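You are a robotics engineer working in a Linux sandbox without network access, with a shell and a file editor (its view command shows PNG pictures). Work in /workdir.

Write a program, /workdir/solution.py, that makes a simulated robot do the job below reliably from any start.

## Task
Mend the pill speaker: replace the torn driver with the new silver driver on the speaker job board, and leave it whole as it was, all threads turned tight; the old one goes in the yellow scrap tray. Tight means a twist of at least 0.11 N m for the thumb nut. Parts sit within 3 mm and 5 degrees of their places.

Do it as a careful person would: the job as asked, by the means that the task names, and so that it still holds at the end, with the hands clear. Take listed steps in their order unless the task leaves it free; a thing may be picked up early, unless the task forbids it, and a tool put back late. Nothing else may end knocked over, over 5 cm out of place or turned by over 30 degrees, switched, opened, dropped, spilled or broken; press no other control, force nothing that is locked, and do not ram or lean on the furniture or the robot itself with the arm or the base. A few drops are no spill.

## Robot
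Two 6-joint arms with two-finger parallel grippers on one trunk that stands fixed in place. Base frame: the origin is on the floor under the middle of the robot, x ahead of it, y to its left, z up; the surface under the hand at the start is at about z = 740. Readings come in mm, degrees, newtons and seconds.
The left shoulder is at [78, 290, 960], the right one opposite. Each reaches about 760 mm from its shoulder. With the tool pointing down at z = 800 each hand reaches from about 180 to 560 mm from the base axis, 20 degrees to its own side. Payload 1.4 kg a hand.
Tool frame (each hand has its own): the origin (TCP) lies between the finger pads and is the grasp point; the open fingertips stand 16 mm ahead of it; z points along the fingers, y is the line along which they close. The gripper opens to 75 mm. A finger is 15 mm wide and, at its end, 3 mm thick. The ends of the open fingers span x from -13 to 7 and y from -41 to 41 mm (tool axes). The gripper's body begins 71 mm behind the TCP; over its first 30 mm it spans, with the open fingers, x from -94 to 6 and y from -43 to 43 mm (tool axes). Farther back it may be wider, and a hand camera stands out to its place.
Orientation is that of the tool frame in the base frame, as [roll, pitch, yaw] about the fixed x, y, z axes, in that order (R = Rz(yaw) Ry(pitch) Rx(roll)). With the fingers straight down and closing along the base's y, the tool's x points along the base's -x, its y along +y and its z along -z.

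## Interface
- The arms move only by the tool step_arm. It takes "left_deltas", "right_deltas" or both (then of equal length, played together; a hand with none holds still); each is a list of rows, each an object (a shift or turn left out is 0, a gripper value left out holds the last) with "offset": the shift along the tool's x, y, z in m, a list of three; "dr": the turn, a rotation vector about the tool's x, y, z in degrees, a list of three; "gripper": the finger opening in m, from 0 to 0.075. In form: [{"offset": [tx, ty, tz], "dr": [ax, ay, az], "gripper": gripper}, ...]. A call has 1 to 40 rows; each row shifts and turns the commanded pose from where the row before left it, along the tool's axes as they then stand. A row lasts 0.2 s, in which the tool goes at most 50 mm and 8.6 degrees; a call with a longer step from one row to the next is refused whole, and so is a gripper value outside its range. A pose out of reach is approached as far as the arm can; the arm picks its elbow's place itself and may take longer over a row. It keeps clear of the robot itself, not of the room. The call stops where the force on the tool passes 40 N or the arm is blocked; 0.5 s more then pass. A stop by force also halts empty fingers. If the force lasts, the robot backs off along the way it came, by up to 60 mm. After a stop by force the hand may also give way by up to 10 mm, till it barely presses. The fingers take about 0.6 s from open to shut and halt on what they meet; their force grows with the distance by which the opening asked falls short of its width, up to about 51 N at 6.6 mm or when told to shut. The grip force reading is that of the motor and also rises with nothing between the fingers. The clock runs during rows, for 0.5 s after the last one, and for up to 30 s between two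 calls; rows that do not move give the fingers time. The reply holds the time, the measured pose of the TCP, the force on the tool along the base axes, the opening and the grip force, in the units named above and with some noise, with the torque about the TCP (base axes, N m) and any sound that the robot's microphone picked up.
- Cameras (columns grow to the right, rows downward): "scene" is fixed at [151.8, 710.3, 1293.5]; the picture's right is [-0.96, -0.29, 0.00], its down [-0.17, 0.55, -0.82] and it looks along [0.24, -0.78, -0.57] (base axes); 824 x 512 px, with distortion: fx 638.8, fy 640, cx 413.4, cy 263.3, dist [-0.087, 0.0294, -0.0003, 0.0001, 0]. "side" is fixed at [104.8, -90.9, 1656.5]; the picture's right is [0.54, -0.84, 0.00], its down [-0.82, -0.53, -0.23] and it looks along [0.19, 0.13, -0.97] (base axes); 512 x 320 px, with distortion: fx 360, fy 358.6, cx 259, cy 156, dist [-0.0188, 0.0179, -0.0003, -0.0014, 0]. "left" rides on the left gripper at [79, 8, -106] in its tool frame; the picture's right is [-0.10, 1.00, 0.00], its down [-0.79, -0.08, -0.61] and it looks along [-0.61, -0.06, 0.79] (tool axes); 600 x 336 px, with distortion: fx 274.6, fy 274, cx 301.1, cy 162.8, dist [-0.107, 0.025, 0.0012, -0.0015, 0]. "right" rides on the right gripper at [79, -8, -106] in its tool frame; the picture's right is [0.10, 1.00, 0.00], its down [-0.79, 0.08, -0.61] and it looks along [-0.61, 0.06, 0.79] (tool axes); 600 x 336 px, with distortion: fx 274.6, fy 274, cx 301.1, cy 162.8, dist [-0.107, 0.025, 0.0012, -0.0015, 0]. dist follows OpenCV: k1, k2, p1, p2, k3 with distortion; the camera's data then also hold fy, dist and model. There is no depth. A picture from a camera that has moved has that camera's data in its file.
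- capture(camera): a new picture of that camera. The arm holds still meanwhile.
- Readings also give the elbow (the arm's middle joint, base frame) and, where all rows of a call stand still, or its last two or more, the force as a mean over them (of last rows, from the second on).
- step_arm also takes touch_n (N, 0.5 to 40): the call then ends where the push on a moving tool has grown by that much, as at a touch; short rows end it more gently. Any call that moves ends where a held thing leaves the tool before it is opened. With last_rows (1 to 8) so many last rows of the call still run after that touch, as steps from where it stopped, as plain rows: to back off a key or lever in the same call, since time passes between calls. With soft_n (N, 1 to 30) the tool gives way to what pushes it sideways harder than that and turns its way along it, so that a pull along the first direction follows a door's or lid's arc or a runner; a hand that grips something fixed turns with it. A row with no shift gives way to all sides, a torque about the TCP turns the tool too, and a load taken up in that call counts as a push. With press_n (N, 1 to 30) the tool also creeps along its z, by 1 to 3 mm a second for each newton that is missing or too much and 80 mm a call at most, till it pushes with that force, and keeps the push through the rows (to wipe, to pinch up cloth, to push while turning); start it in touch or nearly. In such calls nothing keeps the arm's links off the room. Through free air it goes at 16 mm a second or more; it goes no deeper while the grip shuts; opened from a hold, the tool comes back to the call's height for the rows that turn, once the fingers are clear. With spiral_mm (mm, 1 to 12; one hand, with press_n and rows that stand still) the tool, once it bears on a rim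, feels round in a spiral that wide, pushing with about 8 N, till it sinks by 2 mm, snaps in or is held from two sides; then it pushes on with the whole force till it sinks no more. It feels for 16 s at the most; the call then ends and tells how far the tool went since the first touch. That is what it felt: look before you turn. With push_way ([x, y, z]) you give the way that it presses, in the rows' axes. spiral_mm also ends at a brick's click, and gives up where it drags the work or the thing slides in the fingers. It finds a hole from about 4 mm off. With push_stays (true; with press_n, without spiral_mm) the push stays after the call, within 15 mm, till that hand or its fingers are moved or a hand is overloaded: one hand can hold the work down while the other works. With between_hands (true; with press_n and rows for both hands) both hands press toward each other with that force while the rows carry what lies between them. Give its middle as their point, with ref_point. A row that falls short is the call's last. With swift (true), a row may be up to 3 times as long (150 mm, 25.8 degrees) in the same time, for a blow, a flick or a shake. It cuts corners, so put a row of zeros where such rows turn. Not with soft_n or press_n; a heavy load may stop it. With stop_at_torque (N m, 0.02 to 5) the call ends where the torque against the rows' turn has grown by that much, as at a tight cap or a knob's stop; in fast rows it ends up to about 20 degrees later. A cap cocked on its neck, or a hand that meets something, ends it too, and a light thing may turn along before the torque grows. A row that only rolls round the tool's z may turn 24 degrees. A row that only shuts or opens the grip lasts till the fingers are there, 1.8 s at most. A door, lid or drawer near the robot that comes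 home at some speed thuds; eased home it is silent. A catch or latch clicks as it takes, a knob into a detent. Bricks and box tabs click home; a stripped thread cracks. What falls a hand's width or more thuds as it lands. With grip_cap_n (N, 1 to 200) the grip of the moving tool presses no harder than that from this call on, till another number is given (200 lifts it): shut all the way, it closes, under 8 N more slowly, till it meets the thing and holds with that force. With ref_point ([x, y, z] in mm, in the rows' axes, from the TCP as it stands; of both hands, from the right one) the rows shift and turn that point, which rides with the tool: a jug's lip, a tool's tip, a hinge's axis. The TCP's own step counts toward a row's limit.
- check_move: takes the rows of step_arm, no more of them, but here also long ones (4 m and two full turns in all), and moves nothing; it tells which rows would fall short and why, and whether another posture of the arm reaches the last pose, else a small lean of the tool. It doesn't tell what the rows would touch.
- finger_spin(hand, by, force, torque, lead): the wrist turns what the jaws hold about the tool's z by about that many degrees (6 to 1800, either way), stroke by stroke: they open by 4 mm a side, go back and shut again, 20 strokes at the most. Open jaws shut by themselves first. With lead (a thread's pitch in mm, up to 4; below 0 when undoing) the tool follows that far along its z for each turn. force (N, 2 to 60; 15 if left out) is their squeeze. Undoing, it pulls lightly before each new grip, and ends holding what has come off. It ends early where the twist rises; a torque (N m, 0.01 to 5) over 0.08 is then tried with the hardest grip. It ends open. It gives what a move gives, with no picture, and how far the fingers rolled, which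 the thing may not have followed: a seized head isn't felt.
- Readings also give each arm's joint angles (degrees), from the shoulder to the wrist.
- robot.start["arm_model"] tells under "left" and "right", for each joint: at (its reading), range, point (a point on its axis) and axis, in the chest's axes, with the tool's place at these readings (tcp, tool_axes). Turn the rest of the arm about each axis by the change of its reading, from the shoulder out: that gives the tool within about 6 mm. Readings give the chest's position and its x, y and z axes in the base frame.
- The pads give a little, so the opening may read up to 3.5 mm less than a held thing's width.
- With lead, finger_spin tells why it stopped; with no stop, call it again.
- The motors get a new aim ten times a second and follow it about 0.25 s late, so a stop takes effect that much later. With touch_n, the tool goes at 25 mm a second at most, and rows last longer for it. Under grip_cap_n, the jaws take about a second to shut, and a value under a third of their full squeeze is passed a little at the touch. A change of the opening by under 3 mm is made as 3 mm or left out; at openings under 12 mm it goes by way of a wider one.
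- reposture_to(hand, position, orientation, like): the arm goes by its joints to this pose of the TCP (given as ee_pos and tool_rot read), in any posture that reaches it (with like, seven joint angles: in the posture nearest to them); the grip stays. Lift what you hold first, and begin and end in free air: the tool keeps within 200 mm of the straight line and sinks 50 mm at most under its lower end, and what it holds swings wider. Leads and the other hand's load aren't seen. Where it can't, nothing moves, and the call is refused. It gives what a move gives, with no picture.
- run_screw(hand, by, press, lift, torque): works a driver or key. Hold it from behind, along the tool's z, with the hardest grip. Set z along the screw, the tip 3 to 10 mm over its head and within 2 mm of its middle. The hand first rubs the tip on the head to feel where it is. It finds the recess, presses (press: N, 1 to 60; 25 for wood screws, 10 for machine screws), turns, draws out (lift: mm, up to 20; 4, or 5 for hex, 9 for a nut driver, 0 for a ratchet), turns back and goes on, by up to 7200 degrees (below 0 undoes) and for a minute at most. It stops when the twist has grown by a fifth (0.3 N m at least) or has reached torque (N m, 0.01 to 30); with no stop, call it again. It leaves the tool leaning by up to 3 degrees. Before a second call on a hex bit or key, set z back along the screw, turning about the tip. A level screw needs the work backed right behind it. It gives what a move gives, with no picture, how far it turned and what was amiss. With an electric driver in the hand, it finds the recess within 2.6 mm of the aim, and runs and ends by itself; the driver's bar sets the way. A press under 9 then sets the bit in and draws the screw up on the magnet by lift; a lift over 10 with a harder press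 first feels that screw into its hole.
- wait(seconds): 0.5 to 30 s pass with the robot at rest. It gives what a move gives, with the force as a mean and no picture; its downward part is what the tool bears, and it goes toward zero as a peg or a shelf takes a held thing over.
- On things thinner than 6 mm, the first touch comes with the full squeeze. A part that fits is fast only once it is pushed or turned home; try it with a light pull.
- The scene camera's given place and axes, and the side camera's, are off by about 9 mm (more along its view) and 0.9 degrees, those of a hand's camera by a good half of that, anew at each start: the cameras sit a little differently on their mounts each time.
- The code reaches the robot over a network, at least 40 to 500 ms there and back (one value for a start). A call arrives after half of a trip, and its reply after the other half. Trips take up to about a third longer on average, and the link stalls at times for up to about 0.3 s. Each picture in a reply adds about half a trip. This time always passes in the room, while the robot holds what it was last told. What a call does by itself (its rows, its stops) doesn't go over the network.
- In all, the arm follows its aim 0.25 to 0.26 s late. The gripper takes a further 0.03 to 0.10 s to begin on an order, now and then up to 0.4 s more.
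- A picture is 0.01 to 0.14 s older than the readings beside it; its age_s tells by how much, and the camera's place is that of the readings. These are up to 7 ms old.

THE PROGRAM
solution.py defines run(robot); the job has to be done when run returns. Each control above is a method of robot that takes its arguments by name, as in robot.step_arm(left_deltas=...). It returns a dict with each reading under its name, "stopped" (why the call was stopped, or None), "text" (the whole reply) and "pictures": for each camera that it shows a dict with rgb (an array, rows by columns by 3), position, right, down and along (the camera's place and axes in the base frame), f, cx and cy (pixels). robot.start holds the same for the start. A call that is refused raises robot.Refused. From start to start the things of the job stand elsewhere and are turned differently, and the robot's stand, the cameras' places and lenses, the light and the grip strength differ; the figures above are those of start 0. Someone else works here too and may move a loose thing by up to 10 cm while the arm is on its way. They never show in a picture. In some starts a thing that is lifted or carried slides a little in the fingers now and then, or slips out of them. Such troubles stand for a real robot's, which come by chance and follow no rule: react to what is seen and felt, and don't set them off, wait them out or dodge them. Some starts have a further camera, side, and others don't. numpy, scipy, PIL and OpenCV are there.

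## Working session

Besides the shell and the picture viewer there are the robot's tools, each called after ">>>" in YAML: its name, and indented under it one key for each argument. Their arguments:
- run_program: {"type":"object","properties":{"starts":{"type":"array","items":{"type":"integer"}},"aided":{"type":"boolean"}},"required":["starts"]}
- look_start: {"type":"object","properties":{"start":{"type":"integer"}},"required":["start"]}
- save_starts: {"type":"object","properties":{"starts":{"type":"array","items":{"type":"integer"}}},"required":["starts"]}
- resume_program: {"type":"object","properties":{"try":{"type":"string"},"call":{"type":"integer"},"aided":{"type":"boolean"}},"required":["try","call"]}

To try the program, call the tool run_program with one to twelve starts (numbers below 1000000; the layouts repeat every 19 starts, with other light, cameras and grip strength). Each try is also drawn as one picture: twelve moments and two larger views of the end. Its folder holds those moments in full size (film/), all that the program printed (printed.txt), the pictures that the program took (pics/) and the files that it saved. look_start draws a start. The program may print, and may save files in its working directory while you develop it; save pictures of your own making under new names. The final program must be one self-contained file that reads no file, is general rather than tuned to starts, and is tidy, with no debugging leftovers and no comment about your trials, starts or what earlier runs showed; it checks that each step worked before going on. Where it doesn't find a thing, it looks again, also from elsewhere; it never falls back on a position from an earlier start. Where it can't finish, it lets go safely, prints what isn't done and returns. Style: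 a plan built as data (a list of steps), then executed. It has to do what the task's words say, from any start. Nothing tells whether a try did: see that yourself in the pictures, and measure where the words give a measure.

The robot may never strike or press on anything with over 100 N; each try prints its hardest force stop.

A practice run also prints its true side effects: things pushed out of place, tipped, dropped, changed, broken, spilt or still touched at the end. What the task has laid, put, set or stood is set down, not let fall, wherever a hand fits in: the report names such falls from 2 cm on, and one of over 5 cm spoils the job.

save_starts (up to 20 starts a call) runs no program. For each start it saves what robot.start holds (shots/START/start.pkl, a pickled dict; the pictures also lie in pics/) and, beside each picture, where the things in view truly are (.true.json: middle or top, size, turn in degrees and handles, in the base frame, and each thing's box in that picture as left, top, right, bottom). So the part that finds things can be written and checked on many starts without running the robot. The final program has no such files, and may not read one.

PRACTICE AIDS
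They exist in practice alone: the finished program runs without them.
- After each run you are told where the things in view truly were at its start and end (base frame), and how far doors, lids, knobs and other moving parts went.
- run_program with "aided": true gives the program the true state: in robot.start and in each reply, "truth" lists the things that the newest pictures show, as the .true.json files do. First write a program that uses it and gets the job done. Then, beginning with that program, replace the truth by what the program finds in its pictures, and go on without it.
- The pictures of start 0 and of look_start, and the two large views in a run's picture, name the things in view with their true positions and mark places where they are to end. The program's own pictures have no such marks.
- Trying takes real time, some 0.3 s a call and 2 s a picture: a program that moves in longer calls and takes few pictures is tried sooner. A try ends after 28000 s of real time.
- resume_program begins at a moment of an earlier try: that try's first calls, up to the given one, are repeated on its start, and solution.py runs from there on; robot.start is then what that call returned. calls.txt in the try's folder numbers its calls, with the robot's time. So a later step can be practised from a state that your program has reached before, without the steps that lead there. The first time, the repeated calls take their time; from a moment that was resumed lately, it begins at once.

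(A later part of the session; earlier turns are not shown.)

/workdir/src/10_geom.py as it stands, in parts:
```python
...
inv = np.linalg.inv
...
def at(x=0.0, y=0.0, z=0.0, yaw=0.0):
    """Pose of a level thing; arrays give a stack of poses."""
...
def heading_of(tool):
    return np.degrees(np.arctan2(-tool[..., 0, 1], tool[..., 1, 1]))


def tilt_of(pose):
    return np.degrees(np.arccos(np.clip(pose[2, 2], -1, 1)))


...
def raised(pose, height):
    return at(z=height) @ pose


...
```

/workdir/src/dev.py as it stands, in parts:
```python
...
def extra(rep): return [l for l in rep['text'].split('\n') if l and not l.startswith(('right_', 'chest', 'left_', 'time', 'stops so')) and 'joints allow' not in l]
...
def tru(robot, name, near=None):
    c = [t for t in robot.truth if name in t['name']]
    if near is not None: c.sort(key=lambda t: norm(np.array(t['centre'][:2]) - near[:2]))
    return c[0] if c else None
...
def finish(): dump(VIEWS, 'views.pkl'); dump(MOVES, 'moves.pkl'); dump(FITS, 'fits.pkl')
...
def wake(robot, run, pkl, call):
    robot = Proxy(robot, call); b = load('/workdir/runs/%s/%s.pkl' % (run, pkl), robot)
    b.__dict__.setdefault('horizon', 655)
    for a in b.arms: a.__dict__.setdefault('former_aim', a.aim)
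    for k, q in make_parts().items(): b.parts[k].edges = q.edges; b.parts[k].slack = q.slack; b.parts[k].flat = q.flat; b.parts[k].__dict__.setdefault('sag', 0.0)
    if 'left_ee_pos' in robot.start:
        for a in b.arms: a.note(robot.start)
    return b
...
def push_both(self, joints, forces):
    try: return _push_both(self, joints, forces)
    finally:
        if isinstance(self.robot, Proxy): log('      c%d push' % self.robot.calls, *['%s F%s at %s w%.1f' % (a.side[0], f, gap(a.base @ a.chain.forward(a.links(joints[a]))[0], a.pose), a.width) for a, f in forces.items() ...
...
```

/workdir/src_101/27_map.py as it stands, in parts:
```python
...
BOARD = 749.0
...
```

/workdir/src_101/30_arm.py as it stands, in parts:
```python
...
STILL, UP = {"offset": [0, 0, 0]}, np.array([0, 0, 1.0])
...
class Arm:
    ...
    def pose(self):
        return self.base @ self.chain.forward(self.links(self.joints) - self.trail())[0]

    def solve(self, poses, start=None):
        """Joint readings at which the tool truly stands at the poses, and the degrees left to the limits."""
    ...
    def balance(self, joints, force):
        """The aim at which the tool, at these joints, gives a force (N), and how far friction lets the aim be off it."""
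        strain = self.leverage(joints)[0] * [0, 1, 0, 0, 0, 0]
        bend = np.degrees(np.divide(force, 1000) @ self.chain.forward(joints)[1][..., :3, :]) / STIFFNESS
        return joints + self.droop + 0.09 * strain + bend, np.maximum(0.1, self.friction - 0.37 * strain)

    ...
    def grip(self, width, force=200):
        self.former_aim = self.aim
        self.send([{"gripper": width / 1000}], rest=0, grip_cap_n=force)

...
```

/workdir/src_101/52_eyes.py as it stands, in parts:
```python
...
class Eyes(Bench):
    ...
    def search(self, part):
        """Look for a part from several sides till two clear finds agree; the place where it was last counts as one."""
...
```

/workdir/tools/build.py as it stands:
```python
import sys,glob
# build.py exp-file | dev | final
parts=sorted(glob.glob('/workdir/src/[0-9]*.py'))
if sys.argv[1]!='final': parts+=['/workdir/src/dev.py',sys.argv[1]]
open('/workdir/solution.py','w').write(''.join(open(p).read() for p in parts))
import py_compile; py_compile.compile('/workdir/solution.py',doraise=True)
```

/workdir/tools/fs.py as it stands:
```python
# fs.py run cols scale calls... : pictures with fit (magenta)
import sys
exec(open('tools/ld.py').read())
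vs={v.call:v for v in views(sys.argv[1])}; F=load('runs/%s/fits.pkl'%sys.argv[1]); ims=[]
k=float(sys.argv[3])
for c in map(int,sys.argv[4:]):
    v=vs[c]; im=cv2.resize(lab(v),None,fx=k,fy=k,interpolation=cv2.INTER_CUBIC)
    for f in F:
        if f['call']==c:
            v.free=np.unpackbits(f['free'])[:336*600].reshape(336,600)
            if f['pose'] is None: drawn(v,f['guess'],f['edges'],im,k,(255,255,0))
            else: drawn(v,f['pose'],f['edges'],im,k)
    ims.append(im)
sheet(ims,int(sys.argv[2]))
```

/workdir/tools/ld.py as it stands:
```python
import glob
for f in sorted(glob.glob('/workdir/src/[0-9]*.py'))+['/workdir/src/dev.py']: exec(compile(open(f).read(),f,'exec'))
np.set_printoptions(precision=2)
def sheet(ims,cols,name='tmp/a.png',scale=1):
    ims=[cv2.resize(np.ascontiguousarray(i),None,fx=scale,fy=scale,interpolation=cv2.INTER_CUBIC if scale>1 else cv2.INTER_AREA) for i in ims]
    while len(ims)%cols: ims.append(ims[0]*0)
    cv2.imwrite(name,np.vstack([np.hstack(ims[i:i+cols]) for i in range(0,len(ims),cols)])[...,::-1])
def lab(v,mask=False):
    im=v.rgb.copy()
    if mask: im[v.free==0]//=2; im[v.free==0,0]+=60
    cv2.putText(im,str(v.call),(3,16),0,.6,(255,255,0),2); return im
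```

```bash
cd /workdir; cat > exp/e50.py <<'EOF'
def run(robot):
    b = self = wake(robot, '102_start109', 's04', 172)
    for a in b.arms: a.parked = False; a.aim = a.balance(a.joints, a.load)[0]
    b.speaker.pose = at(383, 126, BOARD, -104)
    out = open('pull.txt', 'w')
    def truth():
        b.robot.capture(camera='left')
        print([(t['foot_top_z']) for t in (tru(b.robot, 'grille'), tru(b.robot, 'housing')) if t], end=' ', file=out)
    try:
        holder, puller = b.left, b.right
        frame = b.speaker.pose
        outward = 0.28 * frame[:3, 0]
        for k, what in enumerate(['same', 'puller', 'holder']):
            if what == 'puller': puller.grip(68); puller.grip(0, 60)
            if what == 'holder': holder.grip(68); holder.grip(0, 60)
            print('\n', what, 'c%d' % b.robot.calls, end=' ', file=out)
            for a in b.arms:
                rel = inv(frame) @ a.pose
                print(rel[:3, 3], 'lean %.1f hd %.1f roll %.1f' % (180 - tilt_of(rel), heading_of(rel), np.degrees(rel[2, 1])), 'w%.1f' % a.width, end=' ', file=out)
            truth()
            joints, start = {arm: arm.joints for arm in self.arms}, puller.pose
            for p in range(8, 27, 3):
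                heard = self.push_both(joints, {holder: -min(p + 8, 33) * UP - p * outward, puller: p * (UP + outward)})
                print('%d:%.1f%s' % (p, puller.pose[2, 3] - start[2, 3], heard), end=' ', file=out, flush=True)
                if 'pop' in heard: break
            truth()
            if 'pop' in heard:
                eased = {**joints, puller: puller.solve(raised(start, 15))[0]}
                heard = self.push_both(eased, {holder: -3 * UP, puller: 3 * UP})
                print('eased %.1f%s' % (puller.pose[2, 3] - start[2, 3], heard), end=' ', file=out, flush=True); truth()
                for p in () if 'snap' in heard else (0, 10, 18, 25):
                    heard = self.push_both(joints, {holder: -3 * UP, puller: -p * UP})
                    if 'snap' in heard: print('snap', p, end='', file=out); break
            self.push_both(joints, {holder: 0 * UP, puller: 0 * UP})
    except Trouble as t: print(t)
    finally: out.flush(); finish()
EOF
python tools/build.py exp/e50.py
```

```text
(no output)
```

>>> resume_program:
  try: "101_start109"
  call: 172
  aided: true

```text
start 109: the program ran to its end; ended at 395 s after 34 calls; force stops 0; side effects: pill case is still touched; pill grille is still touched; picture: runs/105_start109/film.png
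truly, at the start (base frame, mm): pill speaker housing middle [473.0, 199.0, 776.0], turned -93.0 degrees; silver driver middle [344.0, 269.0, 762.0], turned 108.0 degrees; pill speaker grille middle [473.0, 199.0, 790.0], turned -93.0 degrees; yellow scrap tray top [364.0, -78.0, 753.0], turned -40.0 degrees; parts rest middle [250.0, 56.0, 756.0], turned -90.0 degrees; scrap tray middle [364.0, -78.0, 759.0], turned 140.0 degrees; speaker job board middle [345.0, 57.0, 744.0], turned -90.0 degrees; solder reel middle [231.0, -340.0, 754.0], turned -85.0 degrees; speaker leaflet middle [649.0, -20.0, 873.0], turned -84.0 degrees; blue cloth middle [647.0, 384.0, 762.0], its own corners [[666.0, 322.0, 741.0], [586.0, 292.0, 758.0], [618.0, 447.0, 741.0], [788.0, 339.0, 760.0]], 19% lying open
truly, at the end (base frame, mm): pill speaker housing middle [384.0, 128.0, 777.0], turned -104.0 degrees; silver driver middle [344.0, 269.0, 762.0], turned 108.0 degrees; pill speaker grille middle [384.0, 128.0, 790.0], turned -104.0 degrees; yellow scrap tray top [364.0, -78.0, 753.0], turned -40.0 degrees; speaker job board middle [345.0, 57.0, 744.0], turned -90.0 degrees; parts rest middle [250.0, 56.0, 756.0], turned -90.0 degrees; scrap tray middle [364.0, -78.0, 759.0], turned 140.0 degrees; speaker leaflet middle [649.0, -20.0, 873.0], turned -84.0 degrees; blue cloth middle [647.0, 384.0, 762.0], its own corners [[666.0, 322.0, 741.0], [586.0, 292.0, 758.0], [618.0, 447.0, 741.0], [788.0, 339.0, 760.0]], 19% lying open; solder reel middle [231.0, -340.0, 754.0], turned -85.0 degrees
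```

```bash
cd /workdir && cat runs/105*/pull.txt; echo; grep " R\[\|heard\|TROUBLE" runs/105*/log.txt | sed 's/  */ /g; s/q\[[^]]*\]//g' | cut -c1-200 | head -20
```

```text
 same c172 [-45.1   2.3  17.4] lean 30.0 hd -0.2 roll -0.1 w57.8 [50.6  1.6 53.1] lean 54.8 hd 179.5 roll 0.1 w57.2 [[771.0, 811.0], [749.0, 805.0]] 8:1.4 11:1.7 14:2.3 17:3.1 20:3.6 23:4.6 26:5.0 [[771.0, 811.0], [749.0, 805.0]] 
 puller c184 [-47.1   2.1  17. ] lean 29.5 hd -0.2 roll -0.2 w57.8 [50.8  1.6 53.1] lean 54.8 hd 179.4 roll 0.2 w57.2 [[771.0, 809.0], [749.0, 804.0]] 8:1.4 11:2.1 14:2.7 17:3.2 20:4.2 23:4.7 26:5.6 [[771.0, 810.0], [749.0, 804.0]] 
 holder c196 [-47.    2.3  17. ] lean 29.6 hd -0.2 roll -0.0 w57.8 [51.1  2.5 53.1] lean 54.8 hd 179.4 roll 0.1 w57.2 [[771.0, 809.0], [749.0, 804.0]] 8:1.4 11:2.2 14:2.5 17:3.1 20:3.8 23:4.6 26:5.4 [[771.0, 810.0], [749.0, 804.0]] 
 l R[-2.5 0.2 13.7] M[-0.2 0. 0. ]  e[0 4 2 1 6 0] r R[ 2.9 2.7 -7.1] M[ 0.1 0.1 -0. ]  e[ 0 -2 -2 -5 -1 0]
 l R[ 2. -1.7 17. ] M[-0.2 0.1 0. ]  e[0 4 2 2 8 0] r R[ 0.4 1.8 -11.1] M[ 0.1 -0. 0. ]  e[ 0 -3 -2 -7 -2 0]
 l R[ 0. -2.6 19.3] M[-0.2 0.1 -0.1]  e[0 5 3 2 9 1] r R[ -0.6 2.4 -13.5] M[ 0. -0. 0.]  e[ 0 -4 -3 -9 -2 0]
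 l R[-0.9 -2.6 22.8] M[-0.4 0. -0.1]  e[-1 5 3 2 11 1] r R[ 1. 3.4 -15.6] M[ 0. -0. 0.1]  e[ 0 -5 -3 -11 -2 0]
 l R[-1.9 -4. 24.6] M[-0.4 -0.1 -0. ]  e[-1 6 3 2 12 1] r R[ 2.4 4. -17.2] M[-0.1 0. 0.1]  e[ 0 -6 -4 -13 -3 0]
 l R[-1.3 -4.4 26.6] M[-0.5 -0. -0.1]  e[-1 7 4 2 14 1] r R[ 4.4 5.2 -20.1] M[-0.2 0.2 0.1]  e[ -1 -7 -4 -15 -3 0]
 l R[-0.5 -6. 28. ] M[-0.5 0.1 -0. ]  e[-1 7 4 2 15 1] r R[ 1.7 4.6 -22.4] M[-0.3 0. 0.1]  e[ -1 -8 -5 -17 -4 0]
 l R[-2.4 0.4 -0.7] M[-0.1 -0.2 -0. ]  e[0 0 0 0 0 0] r R[ 1.9 0. -1.3] M[0.2 0.1 0. ]  e[0 0 0 0 0 0]
 l R[ 0.9 -1.2 14. ] M[-0.3 0. 0.1]  e[0 4 2 1 6 0] r R[ 0.2 1.5 -8.2] M[ 0. -0. 0.]  e[ 0 -2 -2 -5 -1 0]
 l R[-0.2 -2. 17.2] M[-0.3 -0.1 -0. ]  e[0 4 2 1 7 0] r R[ 1.7 3. -10.7] M[0. 0. 0.1]  e[ 0 -3 -2 -7 -2 0]
 l R[-0.4 -2.3 19.9] M[-0.3 -0. 0. ]  e[-1 5 3 2 9 0] r R[ 1. 2.7 -13.4] M[-0. -0. 0.1]  e[ 0 -4 -3 -9 -2 0]
 l R[-1.9 -2.2 22.6] M[-0.5 -0. -0.1]  e[-1 5 3 2 10 0] r R[ 0.4 2.5 -15.6] M[-0. -0. 0.]  e[ 0 -5 -3 -11 -2 0]
 l R[-2.9 -3.8 24.2] M[-0.5 -0.1 -0. ]  e[-1 6 3 2 12 0] r R[ 0.8 2.4 -18.1] M[-0.1 -0. 0.1]  e[ 0 -6 -4 -13 -3 0]
 l R[ 0. -4.8 26.1] M[-0.5 -0. -0.1]  e[-1 7 3 2 14 1] r R[ 1.2 4.6 -20. ] M[-0.2 0. 0.1]  e[ -1 -7 -4 -15 -3 0]
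 l R[-1.5 -5.9 28.5] M[-0.7 -0.1 0.1]  e[-1 7 4 2 15 1] r R[ 2.2 5.1 -22.4] M[-0.4 0. 0.1]  e[ -1 -8 -5 -17 -4 0]
 l R[0.1 0.2 1.1] M[ 0.1 -0.1 -0. ]  e[ 0 0 -1 0 0 0] r R[-0.2 -0.8 -2.2] M[ 0.2 -0.1 -0. ]  e[0 0 0 0 0 0]
 l R[ 0.9 -2.5 14.1] M[-0.1 0.1 0. ]  e[0 3 2 1 6 0] r R[-0.1 1.9 -8.6] M[ 0.1 -0.1 -0. ]  e[ 0 -2 -2 -5 -1 0]
 l R[ 1.7 -1.9 15.9] M[-0.2 0.1 -0. ]  e[0 4 2 2 7 0] r R[ -0.4 2. -11.5] M[ 0.1 -0.2 -0. ]  e[ 0 -3 -2 -7 -2 0]
 l R[ 0.8 -3. 19.4] M[-0.3 0.1 -0. ]  e[-1 5 3 2 9 0] r R[ 0.7 2. -13.4] M[ 0. -0.1 0. ]  e[ 0 -4 -3 -9 -2 0]
 l R[-0.2 -1.7 21.3] M[-0.4 0. 0. ]  e[-1 5 3 2 10 0] r R[ 0.7 4. -14.6] M[-0.1 0. -0. ]  e[ 0 -5 -3 -11 -3 0]
```

```bash
cd /workdir && for f in runs/04[58]_*/log.txt runs/05[0-9]_*/log.txt runs/06[0-2]_*/log.txt; do python - "$f" <<'EOF'
import sys,re
f=sys.argv[1]; L=open(f).read().split('\n'); out=[]; on=False
for l in L:
    if 'pull_grille c' in l: on=True
    if l.startswith('  put ') or l.startswith('===='): on=False
    if not on: continue
    if 'heard' in l: out.append('[c%s %s]'%(l.split()[1],l.split('heard: ')[1].split("'")[0][:14]))
    m=re.search(r'c(\d+) push (\w) F\[(.*?)\] at \[(.*?)\] w(\S+) (\w) F\[(.*?)\] at \[(.*?)\]',l)
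    if m: out.append('c%s %d:%.0f%s'%(m[1][-2:],float(m[7].split()[-1]),float(m[8].split()[2]),' open' if float(m[5])>60 else ''))
    if 'TROUBLE' in l: out.append('T:'+l.split('TROUBLE')[1].split('@')[0].strip()[:25])
k=next((i for i,o in enumerate(out) if 'pop' in o),None)
if k is not None: print(f.split('/')[1].replace('start',''),' '.join(out[max(0,k-1):k+7])[:170])
EOF
done
```

```text
045_1 [c146 pop]
045_10 T:the left arm is held back [c250 pop]
045_12 [c143 pop]
045_13 [c156 pop] [c157 snap] T:the housing comes up with [c214 pop]
045_6 [c142 pop]
045_7 [c139 pop]
045_8 [c150 pop] T:the arms stopped in row 6
045_9 [c149 pop]
048_1 [c146 pop]
050_1 [c147 pop]
052_10 [c154 pop]
053_13 [c156 pop]
055_1 [c148 pop]
055_10 [c155 pop] [c156 snap] T:the housing comes up with [c213 pop]
055_14 [c141 pop]
055_15 [c149 pop]
055_17 [c158 pop] [c159 snap] T:the housing comes up with T:the fingers meet somethin [c259 pop]
055_18 [c150 pop] [c151 snap] T:the housing comes up with [c208 pop]
056_10 c54 23:4 [c155 pop] c55 26:12 c57 2:15
057_18 c49 11:1 [c150 pop] c50 14:2 c52 2:-14 T:the housing comes up with
060_13 c63 23:5 [c164 pop] c64 26:28 c65 3:-1 T:the housing comes up with c29 8:2 c30 11:10 c31 3:-3
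061_16 c51 26:7 [c152 pop] c52 29:46 c53 3:-5
062_18 c50 8:1 [c151 pop] c51 11:2 [c152 snap] c52 3:-14 c53 14:2 c54 17:3 c55 20:3
```

```bash
cd /workdir && cat > exp/e50.py <<'EOF'
def run(robot):
    b = self = wake(robot, '102_start109', 's04', 164)
    b.speaker.pose = frame = at(383, 126, BOARD, -104)
    out = open('pull.txt', 'w')
    print(extra(robot.start), file=out)
    def truth():
        b.robot.capture(camera='left')
        print([(t['foot_top_z']) for t in (tru(b.robot, 'grille'), tru(b.robot, 'housing')) if t], end=' ', file=out)
    holder, puller = b.left, b.right
    outward = 0.28 * frame[:3, 0]
    F = lambda p: {holder: -min(p + 8, 33) * UP - p * outward, puller: p * (UP + outward)}
    joints, start = {arm: arm.joints for arm in self.arms}, raised(puller.pose, -2.5)
    for a in b.arms: a.parked = False; a.aim = a.balance(a.joints, F(14)[a])[0]
    try:
        for p in range(17, 39, 3):
            heard = self.push_both(joints, F(p)); jump = puller.pose[2, 3] - start[2, 3]
            print('%d:%.1f%s' % (p, jump, heard), end=' ', file=out, flush=True)
            if jump > 5 + 0.3 * p: break
        truth()
        eased = {**joints, puller: puller.joints if jump > 15 else puller.solve(raised(start, 15))[0]}
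        heard = self.push_both(eased, {holder: -3 * UP, puller: 3 * UP})
        print('eased %.1f%s' % (puller.pose[2, 3] - start[2, 3], heard), end=' ', file=out, flush=True); truth()
    except Trouble as t: print(t)
    finally: out.flush(); finish()
EOF
python tools/build.py exp/e50.py
```

```text
(no output)
```

>>> resume_program:
  try: "101_start109"
  call: 164
  aided: true

```text
start 109: the program ran to its end; ended at 342 s after 7 calls; force stops 0; side effects: pill case is still touched; pill grille is still touched; picture: runs/106_start109/film.png
truly, at the start (base frame, mm): pill speaker housing middle [473.0, 199.0, 776.0], turned -93.0 degrees; silver driver middle [344.0, 269.0, 762.0], turned 108.0 degrees; pill speaker grille middle [473.0, 199.0, 790.0], turned -93.0 degrees; yellow scrap tray top [364.0, -78.0, 753.0], turned -40.0 degrees; parts rest middle [250.0, 56.0, 756.0], turned -90.0 degrees; scrap tray middle [364.0, -78.0, 759.0], turned 140.0 degrees; speaker job board middle [345.0, 57.0, 744.0], turned -90.0 degrees; solder reel middle [231.0, -340.0, 754.0], turned -85.0 degrees; speaker leaflet middle [649.0, -20.0, 873.0], turned -84.0 degrees; blue cloth middle [647.0, 384.0, 762.0], its own corners [[666.0, 322.0, 741.0], [586.0, 292.0, 758.0], [618.0, 447.0, 741.0], [788.0, 339.0, 760.0]], 19% lying open
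truly, at the end (base frame, mm): pill speaker housing middle [384.0, 127.0, 778.0], turned -104.0 degrees; silver driver middle [344.0, 269.0, 762.0], turned 108.0 degrees; pill speaker grille middle [384.0, 128.0, 792.0], turned -104.0 degrees; yellow scrap tray top [364.0, -78.0, 753.0], turned -40.0 degrees; speaker job board middle [345.0, 57.0, 744.0], turned -90.0 degrees; parts rest middle [250.0, 56.0, 756.0], turned -90.0 degrees; scrap tray middle [364.0, -78.0, 759.0], turned 140.0 degrees; speaker leaflet middle [649.0, -20.0, 873.0], turned -84.0 degrees; blue cloth middle [647.0, 384.0, 762.0], its own corners [[666.0, 322.0, 741.0], [586.0, 292.0, 758.0], [618.0, 447.0, 741.0], [788.0, 339.0, 760.0]], 19% lying open; solder reel middle [231.0, -340.0, 754.0], turned -85.0 degrees
the arms stopped in row 6 (right hand): the arm was blocked
```

```bash
cd /workdir && cat runs/106*/pull.txt; echo; grep " R\[\| ! \|TROUBLE" runs/106*/log.txt | sed 's/  */ /g; s/q\[[^]]*\]//g' | cut -c1-200 | head -20
```

```text
['heard: pop']
17:3.3snap 20:3.8 23:4.7 26:5.4 29:6.5 32:7.1 
 ! 165 step_arm None ['heard: snap']
 l R[-1.1 -4.2 22.7] M[-0.2 0.1 0. ]  e[-1 6 3 1 11 0] r R[ 1.6 4.4 -14.1] M[-0.2 0. 0. ]  e[ -1 -5 -3 -11 -2 0]
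 l R[-2.9 -4.3 24.5] M[-0.5 -0.2 0. ]  e[-1 6 4 1 12 1] r R[ 0.8 4.3 -17.5] M[-0.1 0.1 0.1]  e[ -1 -6 -4 -13 -3 0]
 l R[-2.7 -5.5 26.3] M[-0.6 -0.1 0. ]  e[-1 7 4 2 14 1] r R[ 1.2 4.3 -20. ] M[-0.2 0.1 0. ]  e[ -1 -7 -4 -15 -3 0]
 l R[ 0.5 -6.1 27.4] M[-0.6 0. -0.1]  e[-2 7 4 2 15 1] r R[ 1.8 5.3 -21.9] M[-0.3 0. 0. ]  e[ -1 -8 -5 -17 -4 0]
 l R[-1.4 -6.4 27.9] M[-0.7 0. -0. ]  e[-2 7 4 2 16 1] r R[ 0.3 4.6 -25.1] M[-0.4 -0. 0.1]  e[ -1 -9 -5 -19 -4 0]
 l R[-1.4 -8.5 28. ] M[-0.6 0.1 -0.1]  e[-2 7 4 2 17 1] r R[ 1.1 5.5 -25.9] M[-0.5 0.1 0.1]  e[ -1 -10 -6 -21 -4 0]
 ! 171 step_arm stopped in row 6 (right hand): the arm was blocked; the commanded pose is now the measured one ['stopped in row 6 (right hand): the arm was blocked; the commanded pose is now the measu
 TROUBLE the arms stopped in row 6 (right hand): the arm was blocked @ _run_module_as_main:203/_run_code:88/<module>:75/push_both:2409/push_both:1018
 l R[-0.8 -0.3 3.9] M[ 0.1 -0.1 0.1]  e[0 0 0 0 0 0] r R[ 0.8 2.1 -4.3] M[ 0.1 -0. 0. ]  e[0 0 0 0 0 0]
```

```bash
cd /workdir && awk '{k=substr($4,1,3); if(k!=p){printf "%s%d ", p, n; n=0} n++; p=k} END{print p n}' runs/101_start109/calls.txt | grep -o "che[0-9]* ste[0-9]* rep"; python tools/fs.py 106_start109 1 2 171 2>&1 | tail -1; ls runs/105_start109/pics runs/103_start109/pics | grep png | tr '\n' ' '
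```

```text
che12 ste19 rep
che13 ste16 rep
che12 ste18 rep
che12 ste19 rep
che13 ste16 rep
che12 ste18 rep
KeyError: 171
165_right.png 170_left.png 194_left.png 199_left.png 200_scene.png 210_left.png 218_left.png 219_scene.png 229_left.png 238_left.png 239_scene.png 245_left.png 208_left.png 216_left.png 221_left.png 229_left.png 234_left.png 242_left.png 
```

```bash
cd /workdir && python - <<'EOF'
import cv2,numpy as np,glob
def g(f,box,k):
    im=cv2.imread(f)[box[1]:box[3],box[0]:box[2]]; im=(255*(im/255.)**0.55).astype(np.uint8)
    return cv2.resize(im,(750,500),interpolation=cv2.INTER_CUBIC)
print(sorted(glob.glob('runs/104_start109/pics/*png')), glob.glob('runs/105_start109/film/*'))
r=sorted(glob.glob('runs/104_start109/pics/*right.png'))
a=[g('runs/105_start109/pics/216_left.png',(48,0,552,336),1),g('runs/103_start109/pics/199_left.png',(48,0,552,336),1),g('runs/103_start109/pics/200_scene.png',(240,230,540,430),1),g(r[-1],(48,0,552,336),1)]
cv2.imwrite('tmp/a.png',np.vstack([np.hstack(a[:2]),np.hstack(a[2:])]))
EOF
```

```text
['runs/104_start109/pics/194_left.png', 'runs/104_start109/pics/195_right.png', 'runs/104_start109/pics/202_left.png', 'runs/104_start109/pics/203_right.png', 'runs/104_start109/pics/204_scene.png'] ['runs/105_start109/film/10_395s.png', 'runs/105_start109/film/00_321s.png', 'runs/105_start109/film/08_377s.png', 'runs/105_start109/film/01_321s.png', 'runs/105_start109/film/03_339s.png', 'runs/105_start109/film/09_377s.png', 'runs/105_start109/film/07_377s.png', 'runs/105_start109/film/02_339s.png', 'runs/105_start109/film/05_357s.png', 'runs/105_start109/film/06_357s.png', 'runs/105_start109/film/04_339s.png', 'runs/105_start109/film/11_395s.png']
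```

View /workdir/tmp/a.png

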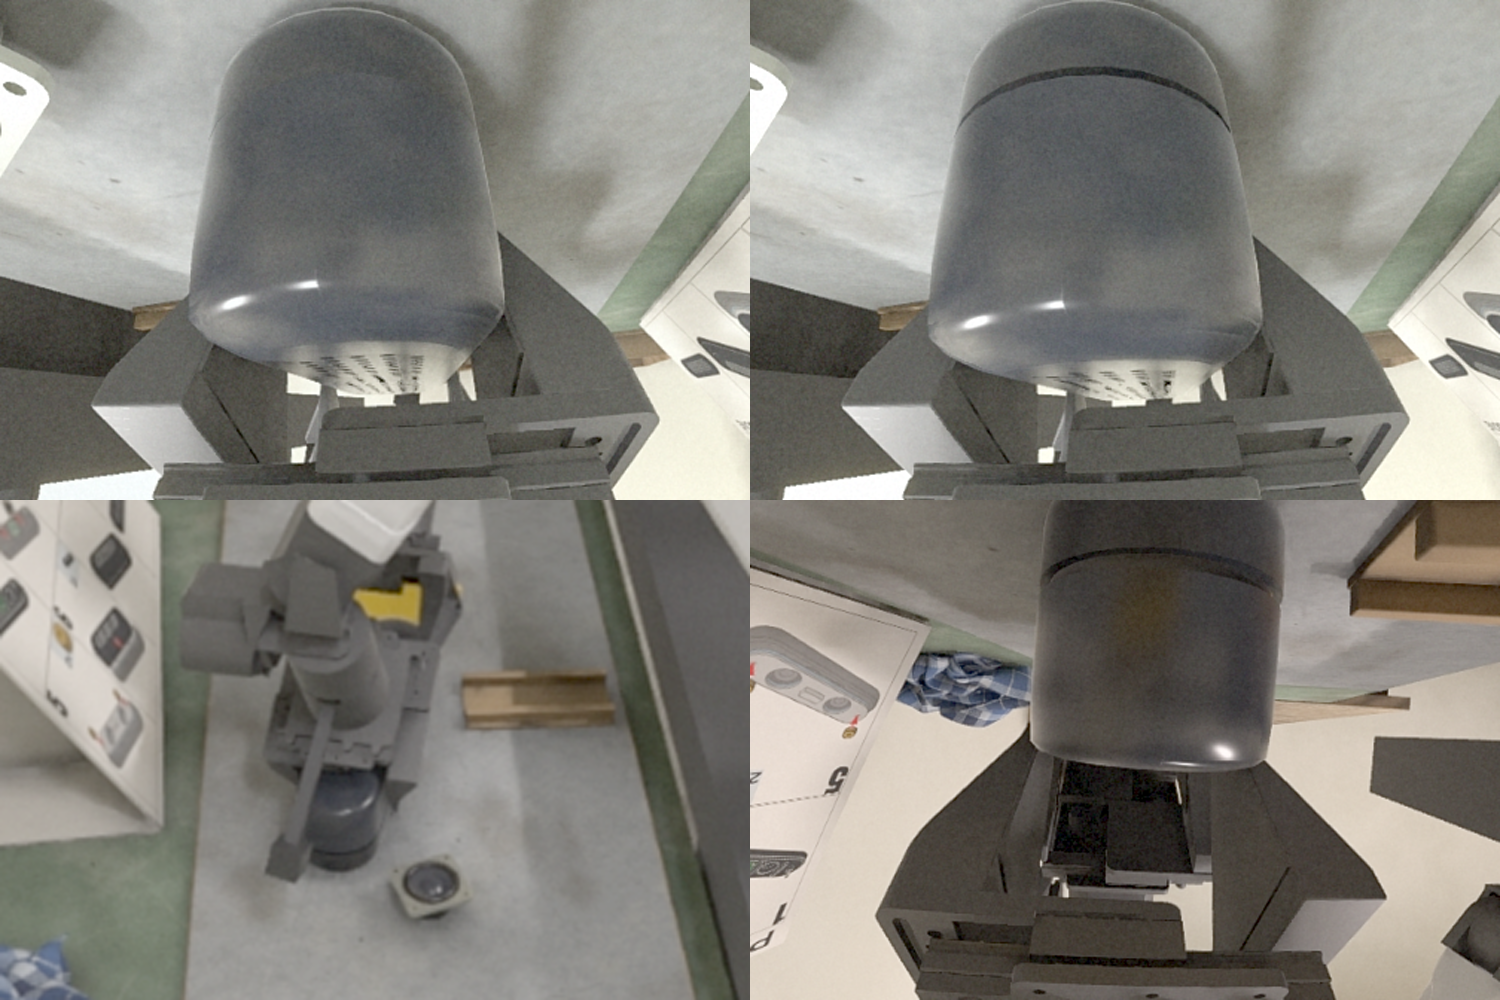

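```bash
cd /workdir && cat > exp/e50.py <<'EOF'
def run(robot):
    b = self = wake(robot, '102_start109', 's04', 172)
    for a in b.arms: a.parked = False; a.aim = a.balance(a.joints, a.load)[0]
    b.speaker.pose = at(383, 126, BOARD, -104)
    out = open('pull.txt', 'w')
    def truth():
        b.robot.capture(camera='left')
        print([(t['foot_top_z']) for t in (tru(b.robot, 'grille'), tru(b.robot, 'housing')) if t], end=' ', file=out)
    try:
        holder, puller = b.left, b.right
        frame = b.speaker.pose
        for k, (force, share, more) in enumerate([(60, 0.04, 8), (60, .28, -4), (22, .28, 8), (11, .28, 8)]):
            outward = share * frame[:3, 0]
            if force < 60: holder.grip(66); holder.grip(0, force)
            print('\n', (force, share, more), 'c%d' % b.robot.calls, 'w%.1f' % holder.width, b.robot.last['left_finger_force'], end=' ', file=out)
            joints, start = {arm: arm.joints for arm in self.arms}, puller.pose
            for p in range(11, 24, 3):
                heard = self.push_both(joints, {holder: -min(p + more, 33) * UP - p * outward, puller: p * (UP + outward)})
                print('%d:%.1f%s' % (p, puller.pose[2, 3] - start[2, 3], heard), end=' ', file=out, flush=True)
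                if 'pop' in heard: break
            truth()
            if 'pop' in heard:
                eased = {**joints, puller: puller.solve(raised(start, 15))[0]}
                heard = self.push_both(eased, {holder: -3 * UP, puller: 3 * UP})
                print('eased %.1f%s' % (puller.pose[2, 3] - start[2, 3], heard), end=' ', file=out, flush=True); truth()
                for p in () if 'snap' in heard else (10, 18, 25, 30):
                    heard = self.push_both(joints, {holder: -3 * UP, puller: -p * UP})
                    if 'snap' in heard: print('snap', p, end='', file=out); break
            self.push_both(joints, {holder: -3 * UP, puller: -6 * UP})
    except Trouble as t: print(t)
    finally: out.flush(); finish()
EOF
python tools/build.py exp/e50.py
```

```text
(no output)
```

>>> resume_program:
  try: "101_start109"
  call: 172
  aided: true

```text
start 109: the program ran to its end; ended at 397 s after 32 calls; force stops 0; side effects: pill board is still touched; pill case is still touched; pill grille is still touched; picture: runs/107_start109/film.png
truly, at the start (base frame, mm): pill speaker housing middle [473.0, 199.0, 776.0], turned -93.0 degrees; silver driver middle [344.0, 269.0, 762.0], turned 108.0 degrees; pill speaker grille middle [473.0, 199.0, 790.0], turned -93.0 degrees; yellow scrap tray top [364.0, -78.0, 753.0], turned -40.0 degrees; parts rest middle [250.0, 56.0, 756.0], turned -90.0 degrees; scrap tray middle [364.0, -78.0, 759.0], turned 140.0 degrees; speaker job board middle [345.0, 57.0, 744.0], turned -90.0 degrees; solder reel middle [231.0, -340.0, 754.0], turned -85.0 degrees; speaker leaflet middle [649.0, -20.0, 873.0], turned -84.0 degrees; blue cloth middle [647.0, 384.0, 762.0],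 its own corners [[666.0, 322.0, 741.0], [586.0, 292.0, 758.0], [618.0, 447.0, 741.0], [788.0, 339.0, 760.0]], 19% lying open
truly, at the end (base frame, mm): pill speaker housing middle [384.0, 127.0, 777.0], turned -104.0 degrees; silver driver middle [344.0, 269.0, 762.0], turned 108.0 degrees; pill speaker grille middle [384.0, 128.0, 790.0], turned -104.0 degrees; yellow scrap tray top [364.0, -78.0, 753.0], turned -40.0 degrees; speaker job board middle [345.0, 57.0, 744.0], turned -90.0 degrees; parts rest middle [250.0, 56.0, 756.0], turned -90.0 degrees; scrap tray middle [364.0, -78.0, 759.0], turned 140.0 degrees; speaker leaflet middle [649.0, -20.0, 873.0], turned -84.0 degrees; blue cloth middle [647.0, 384.0, 762.0], its own corners [[666.0, 322.0, 741.0], [586.0, 292.0, 758.0], [618.0, 447.0, 741.0], [788.0, 339.0, 760.0]], 19% lying open; solder reel middle [231.0, -340.0, 754.0], turned -85.0 degrees
```

```bash
cd /workdir && cat runs/107*/pull.txt; echo; grep " ! \|TROUBLE" runs/107*/log.txt | sed 's/  */ /g; s/q\[[^]]*\]//g' | cut -c1-200 | head -10
```

```text
 (60, 0.04, 8) c172 w57.8 51.2 11:2.4 14:3.1 17:3.9 20:4.8 23:5.5 [[771.0, 811.0], [749.0, 805.0]] 
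 (60, 0.28, -4) c179 w57.8 50.8 11:3.0 14:3.7 17:4.3 20:4.9 23:5.8 [[771.0, 811.0], [749.0, 805.0]] 
 (22, 0.28, 8) c188 w58.0 19.9 11:2.9 14:3.6 17:4.4 20:5.0 23:5.8 [[771.0, 810.0], [749.0, 804.0]] 
 (11, 0.28, 8) c197 w58.0 10.4 11:3.0 14:3.6 17:4.2 20:5.0 23:6.0 [[771.0, 810.0], [749.0, 805.0]] 
```

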